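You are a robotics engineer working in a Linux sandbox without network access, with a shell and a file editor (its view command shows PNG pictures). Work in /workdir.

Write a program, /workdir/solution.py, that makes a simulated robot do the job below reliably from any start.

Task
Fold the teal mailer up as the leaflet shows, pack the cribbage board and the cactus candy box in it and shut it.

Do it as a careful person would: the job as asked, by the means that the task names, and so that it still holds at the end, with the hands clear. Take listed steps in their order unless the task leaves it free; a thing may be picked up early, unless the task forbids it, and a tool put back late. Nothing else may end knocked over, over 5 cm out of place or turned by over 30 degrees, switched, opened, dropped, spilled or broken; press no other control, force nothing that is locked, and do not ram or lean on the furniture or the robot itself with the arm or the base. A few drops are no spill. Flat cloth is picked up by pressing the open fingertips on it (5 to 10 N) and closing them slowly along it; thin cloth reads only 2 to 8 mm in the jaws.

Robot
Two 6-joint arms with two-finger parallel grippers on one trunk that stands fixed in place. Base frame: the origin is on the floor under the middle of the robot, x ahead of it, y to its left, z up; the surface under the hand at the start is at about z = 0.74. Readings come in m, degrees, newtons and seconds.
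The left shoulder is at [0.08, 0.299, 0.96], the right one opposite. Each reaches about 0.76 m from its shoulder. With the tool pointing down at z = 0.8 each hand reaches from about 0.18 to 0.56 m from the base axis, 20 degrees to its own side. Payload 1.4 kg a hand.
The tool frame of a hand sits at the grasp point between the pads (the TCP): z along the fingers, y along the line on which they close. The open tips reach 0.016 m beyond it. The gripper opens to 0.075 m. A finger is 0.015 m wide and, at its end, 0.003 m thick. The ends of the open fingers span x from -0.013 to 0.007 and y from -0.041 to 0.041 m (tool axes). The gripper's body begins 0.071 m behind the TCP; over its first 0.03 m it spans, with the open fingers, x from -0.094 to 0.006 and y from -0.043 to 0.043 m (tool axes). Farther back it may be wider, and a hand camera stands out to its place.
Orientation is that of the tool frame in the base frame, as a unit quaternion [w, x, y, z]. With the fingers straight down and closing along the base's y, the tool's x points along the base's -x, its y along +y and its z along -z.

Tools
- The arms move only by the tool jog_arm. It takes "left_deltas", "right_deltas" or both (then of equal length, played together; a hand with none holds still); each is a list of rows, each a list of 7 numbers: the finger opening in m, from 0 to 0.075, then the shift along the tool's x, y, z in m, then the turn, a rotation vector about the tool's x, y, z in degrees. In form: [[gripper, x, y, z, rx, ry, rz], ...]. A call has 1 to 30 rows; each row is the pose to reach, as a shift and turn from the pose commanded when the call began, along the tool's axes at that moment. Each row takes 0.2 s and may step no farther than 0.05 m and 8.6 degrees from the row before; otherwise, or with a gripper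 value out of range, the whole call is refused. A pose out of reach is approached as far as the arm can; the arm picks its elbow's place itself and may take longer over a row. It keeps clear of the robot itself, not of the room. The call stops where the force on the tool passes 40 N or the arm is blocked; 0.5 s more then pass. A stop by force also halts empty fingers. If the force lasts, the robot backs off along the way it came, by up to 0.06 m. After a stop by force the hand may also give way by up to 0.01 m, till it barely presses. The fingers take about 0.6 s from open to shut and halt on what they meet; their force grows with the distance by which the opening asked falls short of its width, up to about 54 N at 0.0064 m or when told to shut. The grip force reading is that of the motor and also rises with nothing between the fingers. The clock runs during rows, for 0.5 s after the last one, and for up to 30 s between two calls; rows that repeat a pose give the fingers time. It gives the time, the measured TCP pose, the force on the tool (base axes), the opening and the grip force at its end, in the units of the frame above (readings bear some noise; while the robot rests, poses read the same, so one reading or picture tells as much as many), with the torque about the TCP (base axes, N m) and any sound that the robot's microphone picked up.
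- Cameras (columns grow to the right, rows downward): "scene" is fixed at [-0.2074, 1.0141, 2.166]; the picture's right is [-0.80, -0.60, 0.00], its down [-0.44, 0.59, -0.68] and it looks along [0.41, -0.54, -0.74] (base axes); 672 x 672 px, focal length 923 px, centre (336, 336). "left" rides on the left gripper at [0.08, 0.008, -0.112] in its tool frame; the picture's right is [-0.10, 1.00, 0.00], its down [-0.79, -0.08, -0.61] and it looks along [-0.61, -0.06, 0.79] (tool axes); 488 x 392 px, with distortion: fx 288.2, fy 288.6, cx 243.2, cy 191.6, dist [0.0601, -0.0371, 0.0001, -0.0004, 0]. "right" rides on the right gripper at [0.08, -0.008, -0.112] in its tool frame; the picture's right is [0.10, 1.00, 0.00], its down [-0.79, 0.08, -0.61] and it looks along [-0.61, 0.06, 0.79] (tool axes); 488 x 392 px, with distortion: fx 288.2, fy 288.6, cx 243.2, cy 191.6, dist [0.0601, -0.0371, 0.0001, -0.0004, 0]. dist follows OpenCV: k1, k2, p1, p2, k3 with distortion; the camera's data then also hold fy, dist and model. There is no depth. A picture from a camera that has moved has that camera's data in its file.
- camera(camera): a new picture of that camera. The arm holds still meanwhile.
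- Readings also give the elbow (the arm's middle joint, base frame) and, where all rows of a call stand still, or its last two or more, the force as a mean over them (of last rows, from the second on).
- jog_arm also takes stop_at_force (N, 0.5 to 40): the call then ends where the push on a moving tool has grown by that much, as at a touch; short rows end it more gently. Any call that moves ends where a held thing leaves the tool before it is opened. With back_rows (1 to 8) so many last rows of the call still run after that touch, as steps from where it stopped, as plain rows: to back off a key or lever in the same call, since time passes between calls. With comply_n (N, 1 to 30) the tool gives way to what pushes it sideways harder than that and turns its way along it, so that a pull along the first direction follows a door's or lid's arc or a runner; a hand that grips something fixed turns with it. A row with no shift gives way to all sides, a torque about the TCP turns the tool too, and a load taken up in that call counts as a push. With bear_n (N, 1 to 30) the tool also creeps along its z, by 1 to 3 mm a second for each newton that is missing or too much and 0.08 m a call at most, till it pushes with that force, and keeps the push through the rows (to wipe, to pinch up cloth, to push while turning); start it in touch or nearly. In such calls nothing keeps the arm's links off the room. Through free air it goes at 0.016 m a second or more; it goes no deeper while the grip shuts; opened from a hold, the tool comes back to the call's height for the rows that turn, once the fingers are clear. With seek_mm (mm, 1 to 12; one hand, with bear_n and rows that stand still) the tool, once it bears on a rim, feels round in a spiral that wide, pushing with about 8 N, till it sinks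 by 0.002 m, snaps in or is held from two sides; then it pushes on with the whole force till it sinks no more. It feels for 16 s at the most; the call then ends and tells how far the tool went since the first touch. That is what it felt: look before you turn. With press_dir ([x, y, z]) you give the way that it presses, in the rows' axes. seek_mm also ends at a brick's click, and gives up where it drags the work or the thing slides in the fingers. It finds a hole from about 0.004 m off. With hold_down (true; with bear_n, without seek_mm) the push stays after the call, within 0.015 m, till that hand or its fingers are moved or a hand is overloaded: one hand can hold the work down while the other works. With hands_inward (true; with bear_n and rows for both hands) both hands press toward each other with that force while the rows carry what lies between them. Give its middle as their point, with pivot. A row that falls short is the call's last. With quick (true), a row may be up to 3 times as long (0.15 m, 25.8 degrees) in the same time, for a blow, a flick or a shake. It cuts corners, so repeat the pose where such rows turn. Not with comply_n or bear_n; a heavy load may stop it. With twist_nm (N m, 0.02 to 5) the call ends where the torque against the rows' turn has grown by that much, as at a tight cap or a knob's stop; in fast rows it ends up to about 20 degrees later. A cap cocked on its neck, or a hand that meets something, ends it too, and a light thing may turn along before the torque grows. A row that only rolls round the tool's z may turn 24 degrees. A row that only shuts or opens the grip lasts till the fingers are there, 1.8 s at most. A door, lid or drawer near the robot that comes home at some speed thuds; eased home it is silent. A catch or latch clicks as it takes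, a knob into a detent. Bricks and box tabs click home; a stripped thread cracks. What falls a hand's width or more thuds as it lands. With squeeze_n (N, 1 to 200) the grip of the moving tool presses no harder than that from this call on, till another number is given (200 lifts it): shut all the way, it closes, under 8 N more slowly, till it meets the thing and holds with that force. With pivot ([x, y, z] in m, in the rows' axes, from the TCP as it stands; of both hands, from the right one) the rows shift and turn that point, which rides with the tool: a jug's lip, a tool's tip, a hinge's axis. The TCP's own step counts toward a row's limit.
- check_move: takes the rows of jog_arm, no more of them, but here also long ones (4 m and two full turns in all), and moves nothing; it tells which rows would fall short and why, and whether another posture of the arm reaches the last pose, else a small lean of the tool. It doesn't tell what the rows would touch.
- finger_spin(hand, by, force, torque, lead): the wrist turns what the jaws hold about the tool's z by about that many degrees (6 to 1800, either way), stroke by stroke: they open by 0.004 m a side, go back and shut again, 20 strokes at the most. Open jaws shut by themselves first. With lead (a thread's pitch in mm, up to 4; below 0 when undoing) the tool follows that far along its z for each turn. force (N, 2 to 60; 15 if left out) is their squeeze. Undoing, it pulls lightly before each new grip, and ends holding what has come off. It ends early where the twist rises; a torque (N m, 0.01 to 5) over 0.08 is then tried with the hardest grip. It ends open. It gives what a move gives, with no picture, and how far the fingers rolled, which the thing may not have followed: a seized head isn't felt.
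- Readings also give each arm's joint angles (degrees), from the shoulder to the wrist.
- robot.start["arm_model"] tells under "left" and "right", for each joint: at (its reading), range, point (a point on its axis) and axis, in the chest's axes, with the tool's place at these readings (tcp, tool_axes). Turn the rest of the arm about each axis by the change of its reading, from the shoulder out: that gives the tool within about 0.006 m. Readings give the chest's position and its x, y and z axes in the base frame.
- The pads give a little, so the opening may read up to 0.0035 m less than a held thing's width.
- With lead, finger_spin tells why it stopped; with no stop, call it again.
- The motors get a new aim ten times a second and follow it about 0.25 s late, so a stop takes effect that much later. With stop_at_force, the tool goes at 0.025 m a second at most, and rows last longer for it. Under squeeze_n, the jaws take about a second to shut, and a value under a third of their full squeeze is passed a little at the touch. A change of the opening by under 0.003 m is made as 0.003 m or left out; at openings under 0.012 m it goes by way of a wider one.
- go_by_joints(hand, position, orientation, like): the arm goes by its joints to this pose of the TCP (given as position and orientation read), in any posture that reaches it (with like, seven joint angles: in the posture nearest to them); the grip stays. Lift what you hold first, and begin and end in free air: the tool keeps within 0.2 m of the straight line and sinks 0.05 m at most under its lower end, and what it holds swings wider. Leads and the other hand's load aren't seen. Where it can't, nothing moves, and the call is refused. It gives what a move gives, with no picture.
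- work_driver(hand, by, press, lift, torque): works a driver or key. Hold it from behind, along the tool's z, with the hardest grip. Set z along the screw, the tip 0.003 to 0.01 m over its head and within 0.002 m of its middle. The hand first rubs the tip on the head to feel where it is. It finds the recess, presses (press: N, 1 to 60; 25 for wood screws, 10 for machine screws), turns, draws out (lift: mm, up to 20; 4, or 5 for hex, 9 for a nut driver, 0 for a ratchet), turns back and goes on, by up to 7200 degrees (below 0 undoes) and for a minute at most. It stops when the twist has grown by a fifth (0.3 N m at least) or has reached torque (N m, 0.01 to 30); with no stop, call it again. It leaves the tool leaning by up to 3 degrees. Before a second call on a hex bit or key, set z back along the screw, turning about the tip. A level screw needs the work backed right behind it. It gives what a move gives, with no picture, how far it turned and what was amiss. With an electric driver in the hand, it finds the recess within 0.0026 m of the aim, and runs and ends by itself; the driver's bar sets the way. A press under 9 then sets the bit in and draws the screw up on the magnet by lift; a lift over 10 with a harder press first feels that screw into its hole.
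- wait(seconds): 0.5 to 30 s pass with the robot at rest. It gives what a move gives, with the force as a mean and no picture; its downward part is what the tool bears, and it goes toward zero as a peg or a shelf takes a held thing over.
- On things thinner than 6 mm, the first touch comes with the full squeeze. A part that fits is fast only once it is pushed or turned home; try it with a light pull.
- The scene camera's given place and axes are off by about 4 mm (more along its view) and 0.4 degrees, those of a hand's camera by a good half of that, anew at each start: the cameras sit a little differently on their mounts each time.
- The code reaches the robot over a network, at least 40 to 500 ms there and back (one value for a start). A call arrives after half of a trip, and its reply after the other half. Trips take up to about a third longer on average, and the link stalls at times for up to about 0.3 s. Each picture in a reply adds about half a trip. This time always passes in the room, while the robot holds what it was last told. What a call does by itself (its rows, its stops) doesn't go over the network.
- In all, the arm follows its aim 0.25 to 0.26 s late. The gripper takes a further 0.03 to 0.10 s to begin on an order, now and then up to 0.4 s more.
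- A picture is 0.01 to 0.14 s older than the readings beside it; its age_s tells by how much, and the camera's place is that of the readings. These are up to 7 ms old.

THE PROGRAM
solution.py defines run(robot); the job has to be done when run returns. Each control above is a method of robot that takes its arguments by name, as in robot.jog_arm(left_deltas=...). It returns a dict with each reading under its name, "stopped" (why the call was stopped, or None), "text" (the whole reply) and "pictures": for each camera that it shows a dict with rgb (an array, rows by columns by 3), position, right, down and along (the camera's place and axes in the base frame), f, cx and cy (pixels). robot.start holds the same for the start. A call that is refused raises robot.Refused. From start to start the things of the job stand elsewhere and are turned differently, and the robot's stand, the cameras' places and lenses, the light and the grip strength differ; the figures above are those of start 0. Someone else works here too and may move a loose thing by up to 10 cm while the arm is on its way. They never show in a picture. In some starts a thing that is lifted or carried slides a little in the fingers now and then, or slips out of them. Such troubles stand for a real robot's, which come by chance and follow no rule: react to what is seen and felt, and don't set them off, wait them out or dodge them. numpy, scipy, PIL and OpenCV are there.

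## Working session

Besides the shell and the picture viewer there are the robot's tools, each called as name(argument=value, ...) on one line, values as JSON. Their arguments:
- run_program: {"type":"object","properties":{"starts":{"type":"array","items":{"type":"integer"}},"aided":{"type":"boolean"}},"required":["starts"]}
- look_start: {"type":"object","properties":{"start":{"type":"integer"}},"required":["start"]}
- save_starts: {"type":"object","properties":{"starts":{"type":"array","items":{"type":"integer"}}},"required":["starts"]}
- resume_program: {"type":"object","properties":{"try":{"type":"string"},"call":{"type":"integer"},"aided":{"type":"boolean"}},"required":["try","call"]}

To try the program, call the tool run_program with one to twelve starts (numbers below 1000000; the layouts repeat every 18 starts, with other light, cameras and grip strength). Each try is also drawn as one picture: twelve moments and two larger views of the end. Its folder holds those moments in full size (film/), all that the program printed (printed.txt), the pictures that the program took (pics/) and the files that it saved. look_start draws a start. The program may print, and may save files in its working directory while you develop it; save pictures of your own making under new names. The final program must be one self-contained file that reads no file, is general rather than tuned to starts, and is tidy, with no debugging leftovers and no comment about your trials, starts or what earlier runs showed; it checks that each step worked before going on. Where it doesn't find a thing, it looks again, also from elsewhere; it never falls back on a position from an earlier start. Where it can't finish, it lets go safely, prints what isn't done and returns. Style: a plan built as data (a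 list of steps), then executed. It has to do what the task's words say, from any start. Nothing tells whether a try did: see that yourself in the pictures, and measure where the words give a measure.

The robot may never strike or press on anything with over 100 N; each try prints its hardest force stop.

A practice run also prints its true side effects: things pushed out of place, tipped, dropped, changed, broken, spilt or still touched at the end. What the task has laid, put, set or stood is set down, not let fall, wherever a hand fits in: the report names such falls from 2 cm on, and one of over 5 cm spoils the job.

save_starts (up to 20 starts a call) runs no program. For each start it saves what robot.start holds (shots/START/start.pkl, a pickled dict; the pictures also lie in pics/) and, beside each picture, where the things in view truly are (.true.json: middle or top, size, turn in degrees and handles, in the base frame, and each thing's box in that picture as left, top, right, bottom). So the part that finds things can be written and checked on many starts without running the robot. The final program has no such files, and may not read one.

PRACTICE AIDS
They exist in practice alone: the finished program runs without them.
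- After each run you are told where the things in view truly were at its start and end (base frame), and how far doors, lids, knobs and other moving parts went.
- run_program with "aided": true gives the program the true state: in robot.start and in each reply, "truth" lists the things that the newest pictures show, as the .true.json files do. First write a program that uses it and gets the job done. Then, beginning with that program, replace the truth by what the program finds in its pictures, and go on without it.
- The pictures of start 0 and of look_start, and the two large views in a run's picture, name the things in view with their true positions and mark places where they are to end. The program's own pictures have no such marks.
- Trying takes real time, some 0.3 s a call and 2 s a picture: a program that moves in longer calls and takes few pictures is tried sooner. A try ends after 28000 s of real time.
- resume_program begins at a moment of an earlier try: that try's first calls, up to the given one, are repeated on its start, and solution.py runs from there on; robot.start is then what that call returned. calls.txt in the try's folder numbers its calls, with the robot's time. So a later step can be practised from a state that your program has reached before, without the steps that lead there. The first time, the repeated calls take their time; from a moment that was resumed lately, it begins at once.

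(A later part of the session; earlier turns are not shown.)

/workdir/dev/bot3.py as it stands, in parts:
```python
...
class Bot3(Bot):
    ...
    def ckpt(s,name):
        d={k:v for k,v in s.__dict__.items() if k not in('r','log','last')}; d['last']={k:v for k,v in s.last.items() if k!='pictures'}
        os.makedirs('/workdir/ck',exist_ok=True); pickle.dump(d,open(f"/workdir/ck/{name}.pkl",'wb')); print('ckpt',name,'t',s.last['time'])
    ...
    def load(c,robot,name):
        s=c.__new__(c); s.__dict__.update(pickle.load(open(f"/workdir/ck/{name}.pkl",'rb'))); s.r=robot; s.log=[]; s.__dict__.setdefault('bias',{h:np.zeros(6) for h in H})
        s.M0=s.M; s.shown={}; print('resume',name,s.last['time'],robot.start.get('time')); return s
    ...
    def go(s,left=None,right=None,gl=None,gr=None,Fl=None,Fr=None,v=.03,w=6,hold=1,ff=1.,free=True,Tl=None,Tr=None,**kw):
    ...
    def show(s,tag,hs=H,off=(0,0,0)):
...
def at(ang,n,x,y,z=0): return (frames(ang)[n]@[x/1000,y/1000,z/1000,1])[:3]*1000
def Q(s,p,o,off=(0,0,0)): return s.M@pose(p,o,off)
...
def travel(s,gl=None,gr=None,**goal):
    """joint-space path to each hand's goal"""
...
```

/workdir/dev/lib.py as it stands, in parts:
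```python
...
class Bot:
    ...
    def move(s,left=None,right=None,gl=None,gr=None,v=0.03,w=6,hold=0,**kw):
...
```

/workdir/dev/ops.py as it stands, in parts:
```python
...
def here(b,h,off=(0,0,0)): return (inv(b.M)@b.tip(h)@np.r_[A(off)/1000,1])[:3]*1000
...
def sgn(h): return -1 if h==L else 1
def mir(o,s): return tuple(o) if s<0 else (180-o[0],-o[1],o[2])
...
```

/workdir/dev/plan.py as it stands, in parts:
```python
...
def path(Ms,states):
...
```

```bash
cd /workdir; grep camera runs/061_start11/calls.txt | tail -8 | tr '\n' ';'; grep -c . runs/061_start11/calls.txt
cat >> dev/ops.py <<'E'
def side_press(b,h,Fs=(5,10,15,20)):
    s=sgn(h); k=h[0]; o=mir((180,0,-15),s); Q=b.Q; p=here(b,h); x=p[0]
    b.go(**{'g'+k:.026},hold=2); b.go(**{h:b.des[h]@T(None,(0,0,-.075))}); b.travel(**{h:Q((x,0,90),o),'g'+k:0}); b.cam(h); b.at[h]=np.zeros(3)
    b.go(**{h:Q((x,0,68),o)},v=.006,free=False); b.show('top',[h])
    for F in Fs: b.go(**{'F'+k:(0,0,-F)},hold=2); b.show(f'F{F}',[h])
    b.go(**{h:Q((x,0,100),o),'F'+k:(0,0,0)}); b.show('off',[h])
E
cat > solution.py <<'E'
import sys; sys.path.insert(0,'/workdir/dev')
from ops import *
@guarded
def run(robot):
    b=Bot3.load(robot,'k2'); Q=b.Q
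    side_press(b,R); print(b.last['text'][:900]); b.cam(R); b.ckpt('m')
E
```

```text
169 325.3 s camera;171 328.0 s camera;177 336.9 s camera;180 340.5 s camera;185 347.6 s camera;189 353.1 s camera;193 357.0 s camera;198 363.7 s camera;201
```

resume_program(try="061_start11", call=198, aided=true)

```text
start 11: the program ran to its end; ended at 365 s after 1 calls; force stops 0; side effects: prize box left back ear is still touched; picture: runs/062_start11/film.png
truly, at the start (base frame, m): teal mailer middle [0.408, 0.015, 0.741], turned -99.0 degrees; cribbage board middle [0.529, 0.264, 0.748], turned 51.0 degrees; teal mailer inside top [0.412, 0.014, 0.743], turned -99.0 degrees; cactus candy box middle [0.23, -0.163, 0.749], turned 91.0 degrees; teal mailer right front ear middle [0.31, -0.079, 0.741], turned to -0.0 degrees (shut 90.0, open 0.0); teal mailer right outer wall middle [0.389, -0.104, 0.741], turned to -0.0 degrees (shut 90.0, open 0.0); teal mailer right wall top middle [0.383, -0.138, 0.741], turned to -0.0 degrees (shut 90.0, open 0.0); teal mailer right inner wall middle [0.378, -0.172, 0.741], turned to -0.0 degrees (shut 90.0, open 0.0); teal mailer front wall middle [0.326, 0.028, 0.741], turned to 0.0 degrees (shut 90.0, open 0.0); teal mailer right back ear middle [0.471, -0.104, 0.741], turned to 0.0 degrees (shut 90.0, open 0.0); teal mailer back wall middle [0.49, 0.001, 0.741], turned to -0.0 degrees (shut 90.0, open 0.0); teal mailer left front ear middle [0.344, 0.134, 0.741], turned to -0.0 degrees (shut 90.0, open 0.0); teal mailer right lid wing middle [0.554, -0.11, 0.741], turned to 0.0 degrees (shut 90.0, open 0.0); teal mailer left outer wall middle [0.427, 0.133, 0.741], turned to -0.0 degrees (shut 90.0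, open 0.0); teal mailer lid middle [0.57, -0.011, 0.741], turned to -0.0 degrees (shut 90.0, open 0.0); teal mailer left back ear middle [0.505, 0.108, 0.741], turned to 0.0 degrees (shut 90.0, open 0.0)
truly, at the end (base frame, m): teal mailer middle [0.345, 0.055, 0.742], turned -90.0 degrees; cactus candy box middle [0.23, -0.163, 0.749], turned 91.0 degrees; teal mailer right front ear middle [0.313, -0.03, 0.774], turned to 89.5 degrees (shut 90.0, open 0.0); teal mailer left back ear middle [0.396, 0.162, 0.772], turned to 1.2 degrees (shut 90.0, open 0.0); teal mailer right outer wall middle [0.345, -0.034, 0.774], turned to 89.9 degrees (shut 90.0, open 0.0); teal mailer right inner wall middle [0.345, -0.027, 0.777], turned to 109.0 degrees (shut 90.0, open 0.0); teal mailer right wall top middle [0.345, -0.03, 0.806], turned to 69.5 degrees (shut 90.0, open 0.0); teal mailer left lid wing middle [0.396, 0.155, 0.854], turned to 1.2 degrees (shut 90.0, open 0.0); teal mailer left outer wall middle [0.345, 0.175, 0.742], turned to 0.6 degrees (shut 90.0, open 0.0); teal mailer left wall top middle [0.345, 0.209, 0.742], turned to 1.2 degrees (shut 90.0, open 0.0); teal mailer front wall middle [0.29, 0.055, 0.773], turned to 83.9 degrees (shut 90.0, open 0.0); teal mailer left inner wall middle [0.345, 0.243, 0.744], turned to 0.9 degrees (shut 90.0, open 0.0); teal mailer left front ear middle [0.29, 0.162, 0.771], turned to -1.0 degrees (shut 90.0, open 0.0); teal mailer right lid wing middle [0.396, -0.045, 0.855], turned to -1.5 degrees (shut 90.0, open 0.0); teal mailer back wall middle [0.396, 0.055, 0.773], turned to 91.0 degrees (shut 90.0, open 0.0); teal mailer lid middle [0.396, 0.055, 0.855], turned to -1.4 degrees (shut 90.0, open 0.0)
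truly, parts that move: teal mailer right front ear turns from 90 (shut) to 0 (open) degrees: -0 at the start, -1.3 to 151.4 on the way, 89.5 at the end; teal mailer right outer wall turns from 90 (shut) to 0 (open) degrees: -0 at the start, -0 to 90.4 on the way, 89.9 at the end; teal mailer right wall top turns from 90 (shut) to 0 (open) degrees: -0 at the start, -0 to 94.5 on the way, 69.5 at the end; teal mailer right inner wall turns from 90 (shut) to 0 (open) degrees: -0 at the start, -0 to 109.2 on the way, 109 at the end; teal mailer front wall turns from 90 (shut) to 0 (open) degrees: 0 at the start, 0 to 90.7 on the way, 83.9 at the end; teal mailer right back ear turns from 90 (shut) to 0 (open) degrees: 0 at the start, -1.2 to 146.7 on the way, 89.5 at the end; teal mailer back wall turns from 90 (shut) to 0 (open) degrees: -0 at the start, -0 to 92.1 on the way, 91 at the end; teal mailer left front ear turns from 90 (shut) to 0 (open) degrees: -0 at the start, -1.1 to -0 on the way, -1 at the end
resume k2 363.6 363.7
   warn rshelf=0()
ABORT
```

```bash
cd /workdir; sed -i "s/b.go(\*\*{h:b.des\[h\]@T(None,(0,0,-.075))}); b.travel/b.go(**{h:T(None,(0,0,.068))@b.des[h]}); b.travel/" dev/ops.py; grep -c "T(None,(0,0,.068))" dev/ops.py
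```

```text
1
```

resume_program(try="061_start11", call=198, aided=true)

```text
start 11: the program ran to its end; ended at 380 s after 11 calls; force stops 0; side effects: prize box left back ear is still touched; picture: runs/063_start11/film.png
truly, at the start (base frame, m): teal mailer middle [0.408, 0.015, 0.741], turned -99.0 degrees; cribbage board middle [0.529, 0.264, 0.748], turned 51.0 degrees; teal mailer inside top [0.412, 0.014, 0.743], turned -99.0 degrees; cactus candy box middle [0.23, -0.163, 0.749], turned 91.0 degrees; teal mailer right front ear middle [0.31, -0.079, 0.741], turned to -0.0 degrees (shut 90.0, open 0.0); teal mailer right outer wall middle [0.389, -0.104, 0.741], turned to -0.0 degrees (shut 90.0, open 0.0); teal mailer right wall top middle [0.383, -0.138, 0.741], turned to -0.0 degrees (shut 90.0, open 0.0); teal mailer right inner wall middle [0.378, -0.172, 0.741], turned to -0.0 degrees (shut 90.0, open 0.0); teal mailer front wall middle [0.326, 0.028, 0.741], turned to 0.0 degrees (shut 90.0, open 0.0); teal mailer right back ear middle [0.471, -0.104, 0.741], turned to 0.0 degrees (shut 90.0, open 0.0); teal mailer back wall middle [0.49, 0.001, 0.741], turned to -0.0 degrees (shut 90.0, open 0.0); teal mailer left front ear middle [0.344, 0.134, 0.741], turned to -0.0 degrees (shut 90.0, open 0.0); teal mailer right lid wing middle [0.554, -0.11, 0.741], turned to 0.0 degrees (shut 90.0, open 0.0); teal mailer left outer wall middle [0.427, 0.133, 0.741], turned to -0.0 degrees (shut 90.0, open 0.0); teal mailer lid middle [0.57, -0.011, 0.741], turned to -0.0 degrees (shut 90.0, open 0.0); teal mailer left back ear middle [0.505, 0.108, 0.741], turned to 0.0 degrees (shut 90.0, open 0.0)
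truly, at the end (base frame, m): teal mailer middle [0.344, 0.055, 0.741], turned -90.0 degrees; cribbage board middle [0.336, 0.454, 0.748], turned -1.0 degrees; teal mailer inside top [0.348, 0.055, 0.743], turned -90.0 degrees; cactus candy box middle [0.23, -0.163, 0.749], turned 91.0 degrees; teal mailer left back ear middle [0.396, 0.162, 0.772], turned to 1.5 degrees (shut 90.0, open 0.0); teal mailer right wall top middle [0.344, -0.03, 0.806], turned to 70.0 degrees (shut 90.0, open 0.0); teal mailer left lid wing middle [0.395, 0.154, 0.854], turned to 1.1 degrees (shut 90.0, open 0.0); teal mailer right lid wing middle [0.395, -0.046, 0.854], turned to -1.4 degrees (shut 90.0, open 0.0); teal mailer left outer wall middle [0.345, 0.175, 0.742], turned to 0.6 degrees (shut 90.0, open 0.0); teal mailer right inner wall middle [0.344, -0.026, 0.776], turned to 107.6 degrees (shut 90.0, open 0.0); teal mailer right front ear middle [0.312, -0.03, 0.774], turned to 89.5 degrees (shut 90.0, open 0.0); teal mailer right outer wall middle [0.344, -0.034, 0.773], turned to 89.8 degrees (shut 90.0, open 0.0); teal mailer left wall top middle [0.345, 0.21, 0.742], turned to 1.2 degrees (shut 90.0, open 0.0); teal mailer left inner wall middle [0.346, 0.244, 0.744], turned to 0.9 degrees (shut 90.0, open 0.0); teal mailer left front ear middle [0.29, 0.163, 0.771], turned to -1.0 degrees (shut 90.0, open 0.0); teal mailer lid middle [0.395, 0.054, 0.854], turned to -1.4 degrees (shut 90.0, open 0.0)
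truly, parts that move: teal mailer right front ear turns from 90 (shut) to 0 (open) degrees: -0 at the start, -0 to 89.5 on the way, 89.5 at the end; teal mailer right outer wall turns from 90 (shut) to 0 (open) degrees: -0 at the start, -0 to 89.9 on the way, 89.8 at the end; teal mailer right wall top turns from 90 (shut) to 0 (open) degrees: -0 at the start, -0 to 70.8 on the way, 70 at the end; teal mailer right inner wall turns from 90 (shut) to 0 (open) degrees: -0 at the start, -0 to 109.2 on the way, 107.6 at the end; teal mailer front wall turns from 90 (shut) to 0 (open) degrees: 0 at the start, 0 to 83.9 on the way, 83.9 at the end; teal mailer right back ear turns from 90 (shut) to 0 (open) degrees: 0 at the start, 0 to 0 on the way, 0 at the end; teal mailer back wall turns from 90 (shut) to 0 (open) degrees: -0 at the start, -0 to 91 on the way, 91 at the end; teal mailer left front ear turns from 90 (shut) to 0 (open) degrees: -0 at the start, -1 to -0 on the way, -1 at the end
resume k2 363.6 363.7
top |r[83.3 -0.3 68.6] e[-0.4 -0.3 0.6] F[1 1 2] |M[-4 6 2] 1 t0 bw=91 fw=84 rfe=90 riw=108 row=90 rwt=70
F5 |r[82.7 -1.3 67.3] e[-0.9 -1.3 -0.7] F[1 -1 7] |M[-4 6 1] 1 t0 
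F10 |r[82.8 -1.9 66.6] e[-0.9 -1.9 -1.4] F[1 0 12] |M[-4 6 1] 1 t0 
F15 |r[83.0 -1.9 66.1] e[-0.7 -1.9 -1.9] F[-0 0 16] |M[-4 6 1] 1 t0 
F20 |r[83.1 -2.8 65.3] e[-0.5 -2.8 -2.7] F[0 -0 22] |M[-4 6 1] 1 t0 
off |r[83.0 -2.5 97.3] e[-0.7 -2.5 -2.7] F[-0 -1 -0] |M[-4 5 1] 1 t0 
time: 380.2
left_position: [0.3955, 0.1682, 0.7886]
left_orientation: [-0.194, -0.683, 0.684, -0.168]
left_wrist_force: [-0.7, -0.4, -0.3]
left_torque: [-0.03, 0.02, -0.01]
left_finger_gap: 0.0022
left_finger_force: 53.1
left_joint angles: [1.9, 35.9, 0.0, 116.2, 29.1, 60.3, 91.5]
left_elbow: [0.2351, 0.2939, 1.174]
right_position: [0.3283, -0.0308, 0.8526]
right_orientation: [0.082, -0.701, 0.705, -0.071]
right_wrist_force: [-0.6, 0.2, -0.1]
right_torque: [0.04, -0.01, -0.04]
right_finger_gap: 0.0
right_finger_force: 39.4
right_joint angles: [53.2, 28.8, 0.0, 99.0, 44.0, 99.4, -37.2]
right_elbow: [0.148, -0.182, 1.1908]
right joints allow a turn about the tool's z of: [160.0, -80.0]
chest position: [0.0001, -0.0001, 0.9599]
chest axes: [[1.0, 0.0, 0.0], [0.0, 1.0, 0.0], [0.0, 0.0, 1.0]]
ckpt m t 380.2
```

```bash
cd /workdir; ls; ls runs | tail -5; cat solution.py; wc -l dev/*.py
```

```text
ck
dev
pics
runs
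shots
solution.py
start0
059_start11
060_start11
061_start11
062_start11
063_start11
import sys; sys.path.insert(0,'/workdir/dev')
from ops import *
@guarded
def run(robot):
    b=Bot3.load(robot,'k2'); Q=b.Q
    side_press(b,R); print(b.last['text'][:900]); b.cam(R); b.ckpt('m')
   78 dev/bot2.py
  161 dev/bot3.py
  102 dev/card.py
    8 dev/crop.py
   42 dev/dry.py
  151 dev/est.py
   23 dev/hand.py
   57 dev/kin.py
   73 dev/lib.py
   20 dev/mont.py
  198 dev/ops.py
   19 dev/p_ear.py
  117 dev/plan.py
    3 dev/t1.py
   24 dev/tips.py
   14 dev/top.py
   17 dev/vis0.py
 1107 total
```

```bash
cd /workdir; cat dev/ops.py
```

```text
from bot3 import *
A=np.array; L='left'; R='right'; Z=A((0,0,1.))
def here(b,h,off=(0,0,0)): return (inv(b.M)@b.tip(h)@np.r_[A(off)/1000,1])[:3]*1000
def hol(g): return A((0,g/2+3,0))
def stroke(b,x,roll,g1,Fd=19,Flat=5):
    """first stroke on the flat front wall"""
    Q=b.Q; o=lambda a:(180,0,a); lif=A((0,-37.5,0)); ye=-114.6
    b.go(left=Q((x,ye-6,25),o(-4),lif),gl=.075); b.look(L,quiet=1)
    b.go(left=Q((x,ye-6,5),o(-4),lif)); b.look(L,quiet=1); b.at[L]=lif/1000
    b.go(left=Q((x,ye-6,-1),o(-4),lif),Fl=(0,0,-2),v=.005,hold=0)
    b.go(left=Q((x,ye+9,-1),o(-4),lif),Fl=(0,2,-2),v=.005)
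    p=here(b,L,hol(75)); p[2]=3; b.at[L]=A((0,.028,0))
    b.go(left=Q(p,o(-2.3),hol(75)),Fl=(0,0,-Fd),hold=0); b.go(Fl=(0,Flat,-Fd),hold=0)
    b.go(left=Q(p,o(-2.3),hol(75)),gl=.069,hold=2); b.show('sq',[L],hol(72)); p[1]-=2
    rollup(b,p,-2.3,roll,69,g1,3); b.w.x[48:51]+=b.M[:3,1]*.006; leave(b,p,roll,g1)
def rollup(b,p,a0,a1,g0,g1,parts=1,lx=0):
    o=lambda a:(180,lx*max(a,0)/a1,a); b.at[L]=hol(g0)/1000
    for t in np.split(np.linspace(0,1,7)[1:],parts):
        an=a0+(a1-a0)*t; gs=g0+(g1-g0)*t
        b.go(left=[b.Q(p-[0,4*k,0],o(a),hol(g+2)) for k,a,g in zip(t,an,gs)],gl=list(gs/1000),Tl=(-.4,0,0),w=2.5); b.show(f'r{an[-1]:.0f}',[L],hol(gs[-1]+2))
def leave(b,p,a,g,back=22):
    o=lambda a:(180,0,a); p=here(b,L,hol(g+2)); p[2]=3
    b.go(left=b.Q(p,o(a-back),hol(g+2)),Tl=(0,0,0),Fl=(0,0,-8),hold=0)
    b.go(left=b.Q(p+[0,2,0],o(a-back),hol(75)),gl=.075,hold=2)
    b.go(left=b.Q(p+[0,4,8],o(0),hol(75)),Fl=(0,0,0)); b.show('up',[L]); b.w.loosen(4,2); b.look(L); b.where()
def seat(b,x,d,Fd):
    o=(180,0,-1); p=A((x,-51.5+d+3,3.)); b.at[L]=hol(75)/1000
    b.go(left=b.Q(p+4*Z,o,hol(75)),gl=.075); b.go(left=b.Q(p,o,hol(75)),Fl=(0,0,-Fd),v=.005,hold=0); return p,o
def stroke2(b,x,roll,d=11,Fd=18):
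    p,o=seat(b,x,d,Fd); g=63*np.cos(rad(b.ang['fw']))+d-5; b.go(Fl=(0,3,-Fd),hold=0)
    b.go(left=b.Q(p-[0,1,0],o,hol(g+2)),gl=g/1000,hold=3); b.show('sq',[L],hol(g+2)); p[1]-=2
    rollup(b,p,0,roll,g,g-11,3,-8); leave(b,p,roll,g-11)
def shut(b,x,end,d=5,Fd=15):
    p,o=seat(b,x,d,Fd); g=63*np.cos(rad(b.ang['fw']))+d; oo=lambda a:(180,0,a)
    b.go(left=b.Q(p,o,hol(g)),gl=g/1000,hold=2); b.show('sq',[L],hol(g)); p[1]=-51.5+1.5+3
    for t in np.split(np.linspace(0,1,7)[1:],3):
        gs=g*(1-t); an=2+8*t
        b.go(left=[b.Q(p,oo(a),hol(k+3)) for a,k in zip(an,gs)],gl=list(gs/1000),v=.003,hold=2); b.show('close',[L],hol(gs[-1]+3))
    b.at[L]=np.zeros(3); c=A((x,-51.5,1.5)); off=(0,0,3)
    b.go(left=b.Q(c,oo(end),off),Fl=(0,0,-10),Tl=(-.4,0,0),w=2.5); b.show('end',[L],off)
    b.go(left=b.Q(c,oo(0),off),Fl=(0,0,-5),Tl=(0,0,0),w=2.5); b.show('back',[L],off)
    b.go(gl=.03,hold=3); b.go(left=b.Q(c+80*Z,oo(0)),Fl=(0,0,0)); b.show('up',[L]); b.w.loosen(4,2); b.look(L); b.where()
def contact(ang,n,E,u,o,s):
    """pose data of a closed fingertip pushing panel n's outer face; E edge point, u direction edge->crease (panel coords)"""
    f=frames(ang)[n]; e=at(ang,n,*E); nz=f[:3,2]; a=ori(*o)[:,2]; uu=f[:3,:2]@A(u,float)
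    p=e+s*(a if a@nz<0 else uu); return p,corner(o,nz),nz
def sweep(b,h,angf,n,E,u,of,angles,s=15,T=2,Nr=0,other={},**kw):
    Ps=[];Fs=[]
    for a in angles:
        p,c,nz=contact(angf(a),n,E,u,of(a),s); Ps.append(b.Q(p,of(a),c)); Fs.append(nz*T+Nr*frames(angf(a))[n][:3,:2]@A(u,float))
    b.at[h]=np.zeros(3); b.go(**{h:Ps,'F'+h[0]:Fs},**other,**kw); return c
def press(b,h,p,o,F,look=True):
    c=corner(o,(0,0,-1)); p=A(p,float); b.at[h]=c/1000
    b.go(**{h:b.Q(p+12*Z,o,c)})
    if look: b.look(h,quiet=1)
    b.go(**{h:b.Q(p,o,c)},v=.006,hold=0,free=False); b.go(**{'F'+h[0]:(0,0,-F)},hold=0)
def touch_edge(b,h,p,u,o,c,N,gap=0):
    Q=b.Q; p=A(p,float); u=A(u,float); b.at[h]=A(c)/1000; k=h[0]; mv=lambda P,**kw:b.go(**{h:Q(P,o,c)},**kw)
    mv(p-6*u+14*Z,**{'g'+k:gap}); b.look(h,quiet=1); mv(p-6*u+4*Z,v=.01)
    mv(p-6*u-Z,v=.005,hold=0,**{'F'+k:-2*Z}); mv(p+2*u-Z,v=.004,**{'F'+k:(N+1)*u-2*Z})
def wait(b,t):
    b.last=b.r.wait(seconds=t); b.note(b.last.get('truth',[]))
def inplane(a,lx,az=180):
    """tool in the plane of a wall rolled by a about x, leaning by lx along the wall"""
    return Rx(-a)@Ry(lx)@ori(az)
def QR(b,p,Rm,off=(0,0,0)): return b.M@T(Rm,A(p,float)/1000)@T(None,-A(off,float)/1000)
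def shut2(b,x,end=52,d=5,Fd=15,t=12,lx=-14):
    p,o=seat(b,x,d,Fd); g=63*np.cos(rad(b.ang['fw']))+d; oo=lambda a:(180,0,a)
    b.go(left=b.Q(p,o,hol(g)),gl=g/1000,hold=2); b.show('sq',[L],hol(g)); p[1]=-51.5+1.5+3
    k=np.linspace(0,1,7)[1:]; gs=g*(1-k); an=2+8*k
    b.go(left=[QR(b,p+Z*1.5*t_,inplane(a,lx*t_),hol(g_+3)) for a,g_,t_ in zip(an,gs,k)],gl=list(gs/1000),v=.003,hold=2); b.show('close',[L],hol(gs[-1]+3))
    b.at[L]=np.zeros(3); c=A((x,-51.5,1.5)); off=(0,0,5)
    b.go(left=[QR(b,c,inplane(a,lx),off) for a in(20,end)],Fl=(0,0,-5),Tl=(-.25,0,0),w=4); b.show('end',[L],off)
    wait(b,t); b.show('held',[L],off)
    b.go(left=[QR(b,c,inplane(a,lx),off) for a in(20,-3)],Fl=(0,0,-2),Tl=(0,0,0),w=4); b.show('back',[L],off)
    b.go(gl=.03,hold=3); b.go(left=b.Q(c+80*Z,oo(0)),Fl=(0,0,0)); b.show('up',[L]); b.w.loosen(4,2); b.look(L); b.where()
def park(b,h,c,yaw,to,toyaw):
    G=lambda p,y,z:T(ori(y),(p[0],p[1],.74+z)); k='g'+h[0]
    b.go(**{h:G(c,yaw,.10),k:.075}); b.go(**{h:G(c,yaw,.004)}); b.go(**{k:.03},hold=3); b.go(**{h:[G(c,yaw,.06),G(to,toyaw,.06),G(to,toyaw,.005)]}); b.go(**{k:.075},hold=3); b.go(**{h:G(to,toyaw,.10)})
def grasp_front(b,h,x,az,depth=22,lx=0):
    a=np.clip(b.ang['fw']-90,-25,0); c=A((x,-51.5,1.5)); G=lambda d:QR(b,c,inplane(a,lx,az),(0,0,d)); k='g'+h[0]
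    b.go(**{h:G(80),k:.03}); b.look(h,quiet=1); b.go(**{h:G(depth)}); b.go(**{k:0},hold=3); b.show('grasp',[h])
def rolled(b,G,r):
    piv=A((88*np.sign(r),0,0))/1000; return b.M@T(Ry(r),piv-Ry(r)@piv)@inv(b.M)@G
def backwall(b):
    Q=b.Q; o=(290,-57,-18); cc=corner(o,(0,0,-1))
    b.go(left=Q((-190,215,70),o,cc),gl=0); b.look(L,quiet=1)
    grasp_front(b,R,30,0); g=b.des[R]
    b.go(right=rolled(b,g,11),left=Q((-110,228,30),o,cc),w=3); b.show('tilt',[R])
    b.go(left=[Q((-95,228,4),o,cc),Q((-48,228,4),o,cc)],v=.015); b.show('under',[L],cc)
    b.go(right=rolled(b,g,1),w=3); oR=(0,0,-2); c=A((0,-18,0)); b.at[R]=c/1000
    b.go(right=Q((30,-33,14),oR,c),gr=.03,hold=2); b.show('rel',[R],c); b.go(right=Q((30,-33,3),oR,c),v=.006,hold=0,free=False); b.go(Fr=(0,0,-22),hold=0); b.show('press',[R],c); b.cam(L)
    Ps=[];Fs=[]
    for k,(w,l,y) in enumerate([(25,12,'e'),(42,18,'e'),(58,16,195),(70,10,150),(80,5,103),(102,0,103)],1):
        ang=dict(bw=w,l=l); t=min(1,k/4); o=A((290,-57,-18))*(1-t)+A((262,-51,16))*t
        if y=='e': p,c,nz=contact(ang,'tf',(-72.6,224),(1,0),o,26); F=.5
        else: n='l' if y>114 else 'bw'; nz=frames(ang)[n][:3,2]; p=at(ang,n,-60,y); c=corner(o,nz); F=1 if k<5 else 2.5
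        Ps.append(Q(p+3*Z,o,c)); Fs.append(F*nz)
    b.at[L]=np.zeros(3); b.go(left=Ps,Fl=Fs,v=.015); b.show('swept',[L],c); wait(b,4)
    b.go(left=[Q((-62,72,52),o,c),Q((-150,135,80),o)],Fl=(0,0,0),v=.02); p=here(b,R); b.go(right=[Q(p+[0,-4,10],oR),Q(p+[0,-10,85],oR)],Fr=(0,0,0),gr=.04); b.show('free')
def overbend_front(b,x,Mt,end=53,lx=-14,t=12):
    grasp_front(b,L,x,180,20,lx); c=A((x,-51.5,1.5)); E=lambda a:T(inplane(a,lx),c/1000)@T(None,(0,0,-.020)); M0=b.M; Mt=Mt.copy(); Mt[2,3]=M0[2,3]; a0=np.clip(b.ang['fw']-90,-25,0)
    b.go(left=[interp(M0,Mt,u)@E(a0*(1-u)) for u in(.5,1)],w=4,v=.012); setbox(b,Mt,0,0); b.M0=b.M; b.show('moved',[L]); b.at[L]=np.zeros(3)
    b.go(left=[b.M@E(a) for a in(20,38,end)],Fl=(0,0,-2),Tl=(-.15,0,0),w=4); b.show('end',[L]); wait(b,t); b.show('held',[L])
    b.go(left=[b.M@E(a) for a in(38,20,-4)],Fl=(0,0,0),Tl=(0,0,0),w=4); b.show('back',[L]); b.go(gl=.03,hold=2); b.go(left=b.M@E(-4)@T(None,(0,0,-.07))); b.w.loosen(5,3); b.look(L); b.where()
def setbox(b,Mt,mm=6,deg=3):
    w=b.w; w.x[48:50]=Mt[:2,3]; w.x[53]=np.arctan2(Mt[1,0],Mt[0,0]); w.loosen(mm,deg)
def overbend_back(b,h,Mt,top=143,t=12):
    s=-1 if h==L else 1; k='g'+h[0]
    E=lambda th,d=0:T(Rx(th-90)@Ry(s*30)@ori(0 if s<0 else 180),at(dict(bw=th),'bw',s*109,51.5+37,1.5)/1000)@T(None,(0,0,-d/1000))
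    th=b.ang['bw']; tw=lambda G:T(Rz(s*6)@Rx(6)@G[:3,:3],G[:3,3])
    b.go(**{h:b.M@tw(E(th,55)),k:.03}); b.look(h); b.go(**{h:b.M@tw(E(th))},v=.015); b.show('at',[h]); b.cam(h); b.go(**{k:0},hold=3); b.show('grasp',[h])
    M0=b.M; Mt=Mt.copy(); Mt[2,3]=M0[2,3]
    b.go(**{h:[interp(M0,Mt,u)@E(th+6+(95-th-6)*u) for u in(.25,.5,.75,1)]},w=4,v=.012); setbox(b,Mt,0,0); b.M0=b.M; b.show('moved',[h])
    for a in(120,132,top):
        b.go(**{h:[b.M@E(a-6),b.M@E(a)]},w=4); b.show(f'a{a}',[h])
    b.cam('scene'); wait(b,t); b.show('held',[h])
    b.go(**{h:[b.M@E(a) for a in(130,115,100,85)]},w=4); b.show('back',[h]); b.go(**{k:.03},hold=2); b.go(**{h:b.M@E(85,70)}); b.show('free',[h]); b.w.loosen(6,3); b.look(h); b.where()
def other(h): return R if h==L else L
def sgn(h): return -1 if h==L else 1
def mir(o,s): return tuple(o) if s<0 else (180-o[0],-o[1],o[2])
def wallgrip(h,x,lean,a=0,d=0,z=32):
    s=sgn(h); return T(inplane(a,s*lean,0 if s>0 else 180),at(dict(fw=90+a),'fw',s*x,-51.5-z,1.5)/1000)@T(None,(0,0,-d/1000))
def hold_front(b,h,x,lean,Mt,F=5):
    k='g'+h[0]; a=np.clip(b.ang['fw']-90,-25,0); G=lambda a,d:wallgrip(h,x,lean,a,d); b.at[h]=np.zeros(3)
    b.go(**{h:b.M@G(a,65),k:.03}); b.look(h); b.go(**{h:b.M@G(a,0)}); b.show('at',[h]); b.go(**{k:0},hold=3); b.show('grasp',[h])
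    M0=b.M; Mt=Mt.copy(); Mt[2,3]=M0[2,3]
    b.go(**{h:[interp(M0,Mt,u)@G(a*(1-u),0) for u in(.5,1)]},w=4,v=.012); setbox(b,Mt,4,2); b.M0=b.M; b.show('moved',[h])
    b.look(h); b.where(); b.go(**{'F'+h[0]:(0,0,-F)},hold=0)
def carry(b,h,Mt,F=5):
    M0=b.M; Mt=Mt.copy(); Mt[2,3]=M0[2,3]; G=inv(M0)@b.des[h]; k='F'+h[0]
    b.go(**{k:(0,0,0)},hold=0); b.go(**{h:[interp(M0,Mt,u)@G for u in(.5,1)]},w=4,v=.015); setbox(b,Mt,3,1.5); b.M0=b.M; b.go(**{k:(0,0,-F)},hold=0); b.show('carried',[h])
def unhold(b,h):
    b.go(**{'F'+h[0]:(0,0,0)},hold=0); b.go(**{'g'+h[0]:.03},hold=2); b.go(**{h:b.des[h]@T(None,(0,0,-.07))})
EARK={-1:[340,-10,-28,320,-26,-10,312,-36,-2],1:[250,-54,3,280,-52,-7,339,-26,-24]}
def ear(b,h,t,top=148,hold=6,r=34,zc=22):
    s=sgn(h); n=h[0]+'fb'[t>0]+'e'; k=h[0]
    def P(th,dr=0):
        ang=dict(b.ang,**{n:th}); nz=frames(ang)[n][:3,2]; o=mir([np.interp(th,(-10,65,148),EARK[t][i::3]) for i in range(3)],s)
        return b.Q(at(ang,n,s*(85+r+dr),t*(51.5+zc)),o,corner(o,nz)),nz
    up=lambda G,d:G@T(None,(0,0,-d/1000))
    b.at[h]=np.zeros(3); b.go(**{h:up(P(-20)[0],70),'g'+k:0}); b.look(h); b.go(**{h:P(-20)[0]},v=.02); b.show('behind',[h]); b.cam(h)
    for ths in((0,20,40),(60,80,100),(120,135,top)):
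        b.go(**{h:[P(th)[0] for th in ths],'F'+k:[P(th)[1]*np.interp(th,(0,40,140),(0,1,1.5)) for th in ths]},v=.01); b.show(f'{n}{ths[-1]}',[h])
    b.cam(h); wait(b,hold); b.show('held',[h])
    b.go(**{h:[P(th)[0] for th in(125,100,75)]+[up(P(70)[0],70)],'F'+k:(0,0,0)},v=.015); b.show('free',[h])
def nudge(b,h):
    s=sgn(h); o=mir((255,-58,8),s)
    def P(a): ang=dict(bw=a); nz=frames(ang)['bw'][:3,2]; return b.Q(at(ang,'bw',s*72,51.5+48),o,corner(o,nz))
    b.go(**{h:[b.Q((s*170,40,80),o),b.Q((s*150,95,55),o),P(55)]}); b.go(**{h:P(90),'F'+h[0]:(0,-.7,0)},v=.008,hold=2); b.show('nudge',[h])
    b.go(**{h:[P(60),b.Q((s*170,90,60),o)],'F'+h[0]:(0,0,0)},v=.015); b.show('off',[])
def flap_under(b,h,y=-8):
    s=sgn(h); g=other(h); k=h[0]; Q=b.Q; o=(270,s*52,0); cc=corner(o,(0,0,-1)); G=b.des[g]; b.at[h]=np.zeros(3)
    b.go(**{h:Q((s*250,y,60),o,cc),'g'+k:0}); b.look(h)
    b.go(**{g:rolled(b,G,-s*7),'F'+g[0]:(0,0,0),h:Q((s*238,y,20),o,cc)},w=3); b.show('tilt',[g])
    b.go(**{h:[Q((s*235,y,4),o,cc),Q((s*197,y,4),o,cc)]},v=.015); b.show('under',[h],cc); b.cam(h)
    b.go(**{g:G,'F'+g[0]:(0,0,-5)},w=3); b.show('down',[g])
def flap_up(b,h,y=-8):
    s=sgn(h); k=h[0]; Q=b.Q
    for part in([(15,3),(30,6)],[(45,9),(60,10)],[(75,10),(90,12)]):
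        Ps=[];Fs=[]
        for w,e in part:
            ang={k+'ow':w,k+'wt':e,k+'iw':e}; t=np.clip((w-30)/60,0,1); o=(270,s*(52-17*t),-28*t)
            p,c,nz=contact(ang,k+'iw',(s*219.5,y),(-s,0),o,25); Ps.append(Q(p,o,c)); Fs.append(.8*nz)
        b.go(**{h:Ps,'F'+k:Fs},v=.015); b.show(f'w{w}',[h],c)
    b.cam(h)
def side_roll(b,h,y=-3,ly=-32):
    s=sgn(h); k=h[0]; Q=b.Q; g=50; off=(0,s*(g/2+1.5),0); b.at[h]=A(off)/1000
    def P(psi,lam,r=37):
        ang={k+'ow':90,k+'wt':psi/2,k+'iw':psi/2}; nz=frames(ang)[k+'iw'][:3,2]
        return Q(at(ang,k+'iw',s*(158.1+r),y,-1.5),(270,s*lam,ly),off),nz*1.5
    b.go(**{h:P(30,35)[0],'g'+k:[g/1000]},v=.004,hold=2); b.show('open',[h],off)
    for part in([(50,35),(70,33)],[(90,25)]):
        b.go(**{h:[P(*a)[0] for a in part],'F'+k:[P(*a)[1] for a in part]},v=.01); b.show(f'psi{part[-1][0]}',[h],off)
    b.cam(h); off=(0,-s*g/2,0)
    for z,lam in((40,15),(28,6),(20,0)):
        b.go(**{h:Q((s*90.5,y,z),(270,s*lam,ly),off),'F'+k:(0,0,-1.5)},v=.01); b.show(f'z{z}',[h],off)
    b.cam(h); b.at[h]=np.zeros(3)
    for gs in((42,34),(26,18),(13,)):
        b.go(**{h:[Q((s*90.5,y,20),(270,0,ly),(0,-s*max(g,10)/2,0)) for g in gs],'g'+k:list(A(gs)/1000),'F'+k:(0,0,0)},v=.003,hold=3); b.show(f'g{gs[-1]}',[h])

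def press_ear(b,h,F=7,r=19,o=(180,-32,-22)):
    s=sgn(h); k=h[0]; o=mir(o,s); c=A((0,corner(o,(0,0,-1))[1],0)); b.at[h]=np.zeros(3)
    P=lambda a,dz=0:b.Q(at(dict(b.ang,bw=a),k+'be',s*(85+r),111.7,1.5)+dz*Z,o,c); a=b.ang['bw']
    b.go(**{h:P(a,35),'g'+k:0}); b.look(h); b.go(**{h:P(a,0)},v=.006,hold=0,free=False); b.go(**{'F'+k:(0,0,-3)},hold=1); b.show('on',[h])
    b.go(**{h:P(93),'F'+k:(0,-1,-F)},v=.004,hold=2); b.show('pressed',[h]); b.cam(h)
def eargrip(s,th,d=0): return T(Rx(th-90)@Ry(s*30)@ori(0 if s<0 else 180),at(dict(bw=th),'bw',s*109,51.5+37,1.5)/1000)@T(None,(0,0,-d/1000))
def hold_ear(b,h,Mt,F=5,to=91):
    s=sgn(h); k='g'+h[0]; E=lambda *a:eargrip(s,*a); th=b.ang['bw']; b.at[h]=np.zeros(3)
    b.go(**{h:b.M@E(th,55),k:.03}); b.look(h); b.go(**{h:b.M@E(th)},v=.015); b.show('at',[h]); b.go(**{k:0},hold=3); b.show('grasp',[h])
    M0=b.M; Mt=Mt.copy(); Mt[2,3]=M0[2,3]
    b.go(**{h:[interp(M0,Mt,u)@E(th+(to-th)*u) for u in(.25,.5,.75,1)]},w=4,v=.012); setbox(b,Mt,4,2); b.M0=b.M; b.go(**{'F'+h[0]:(0,0,-F)},hold=0); b.show('moved',[h])
def side_press(b,h,Fs=(5,10,15,20)):
    s=sgn(h); k=h[0]; o=mir((180,0,-15),s); Q=b.Q; p=here(b,h); x=p[0]
    b.go(**{'g'+k:.026},hold=2); b.go(**{h:T(None,(0,0,.068))@b.des[h]}); b.travel(**{h:Q((x,0,90),o),'g'+k:0}); b.cam(h); b.at[h]=np.zeros(3)
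    b.go(**{h:Q((x,0,68),o)},v=.006,free=False); b.show('top',[h])
    for F in Fs: b.go(**{'F'+k:(0,0,-F)},hold=2); b.show(f'F{F}',[h])
    b.go(**{h:Q((x,0,100),o),'F'+k:(0,0,0)}); b.show('off',[h])
```

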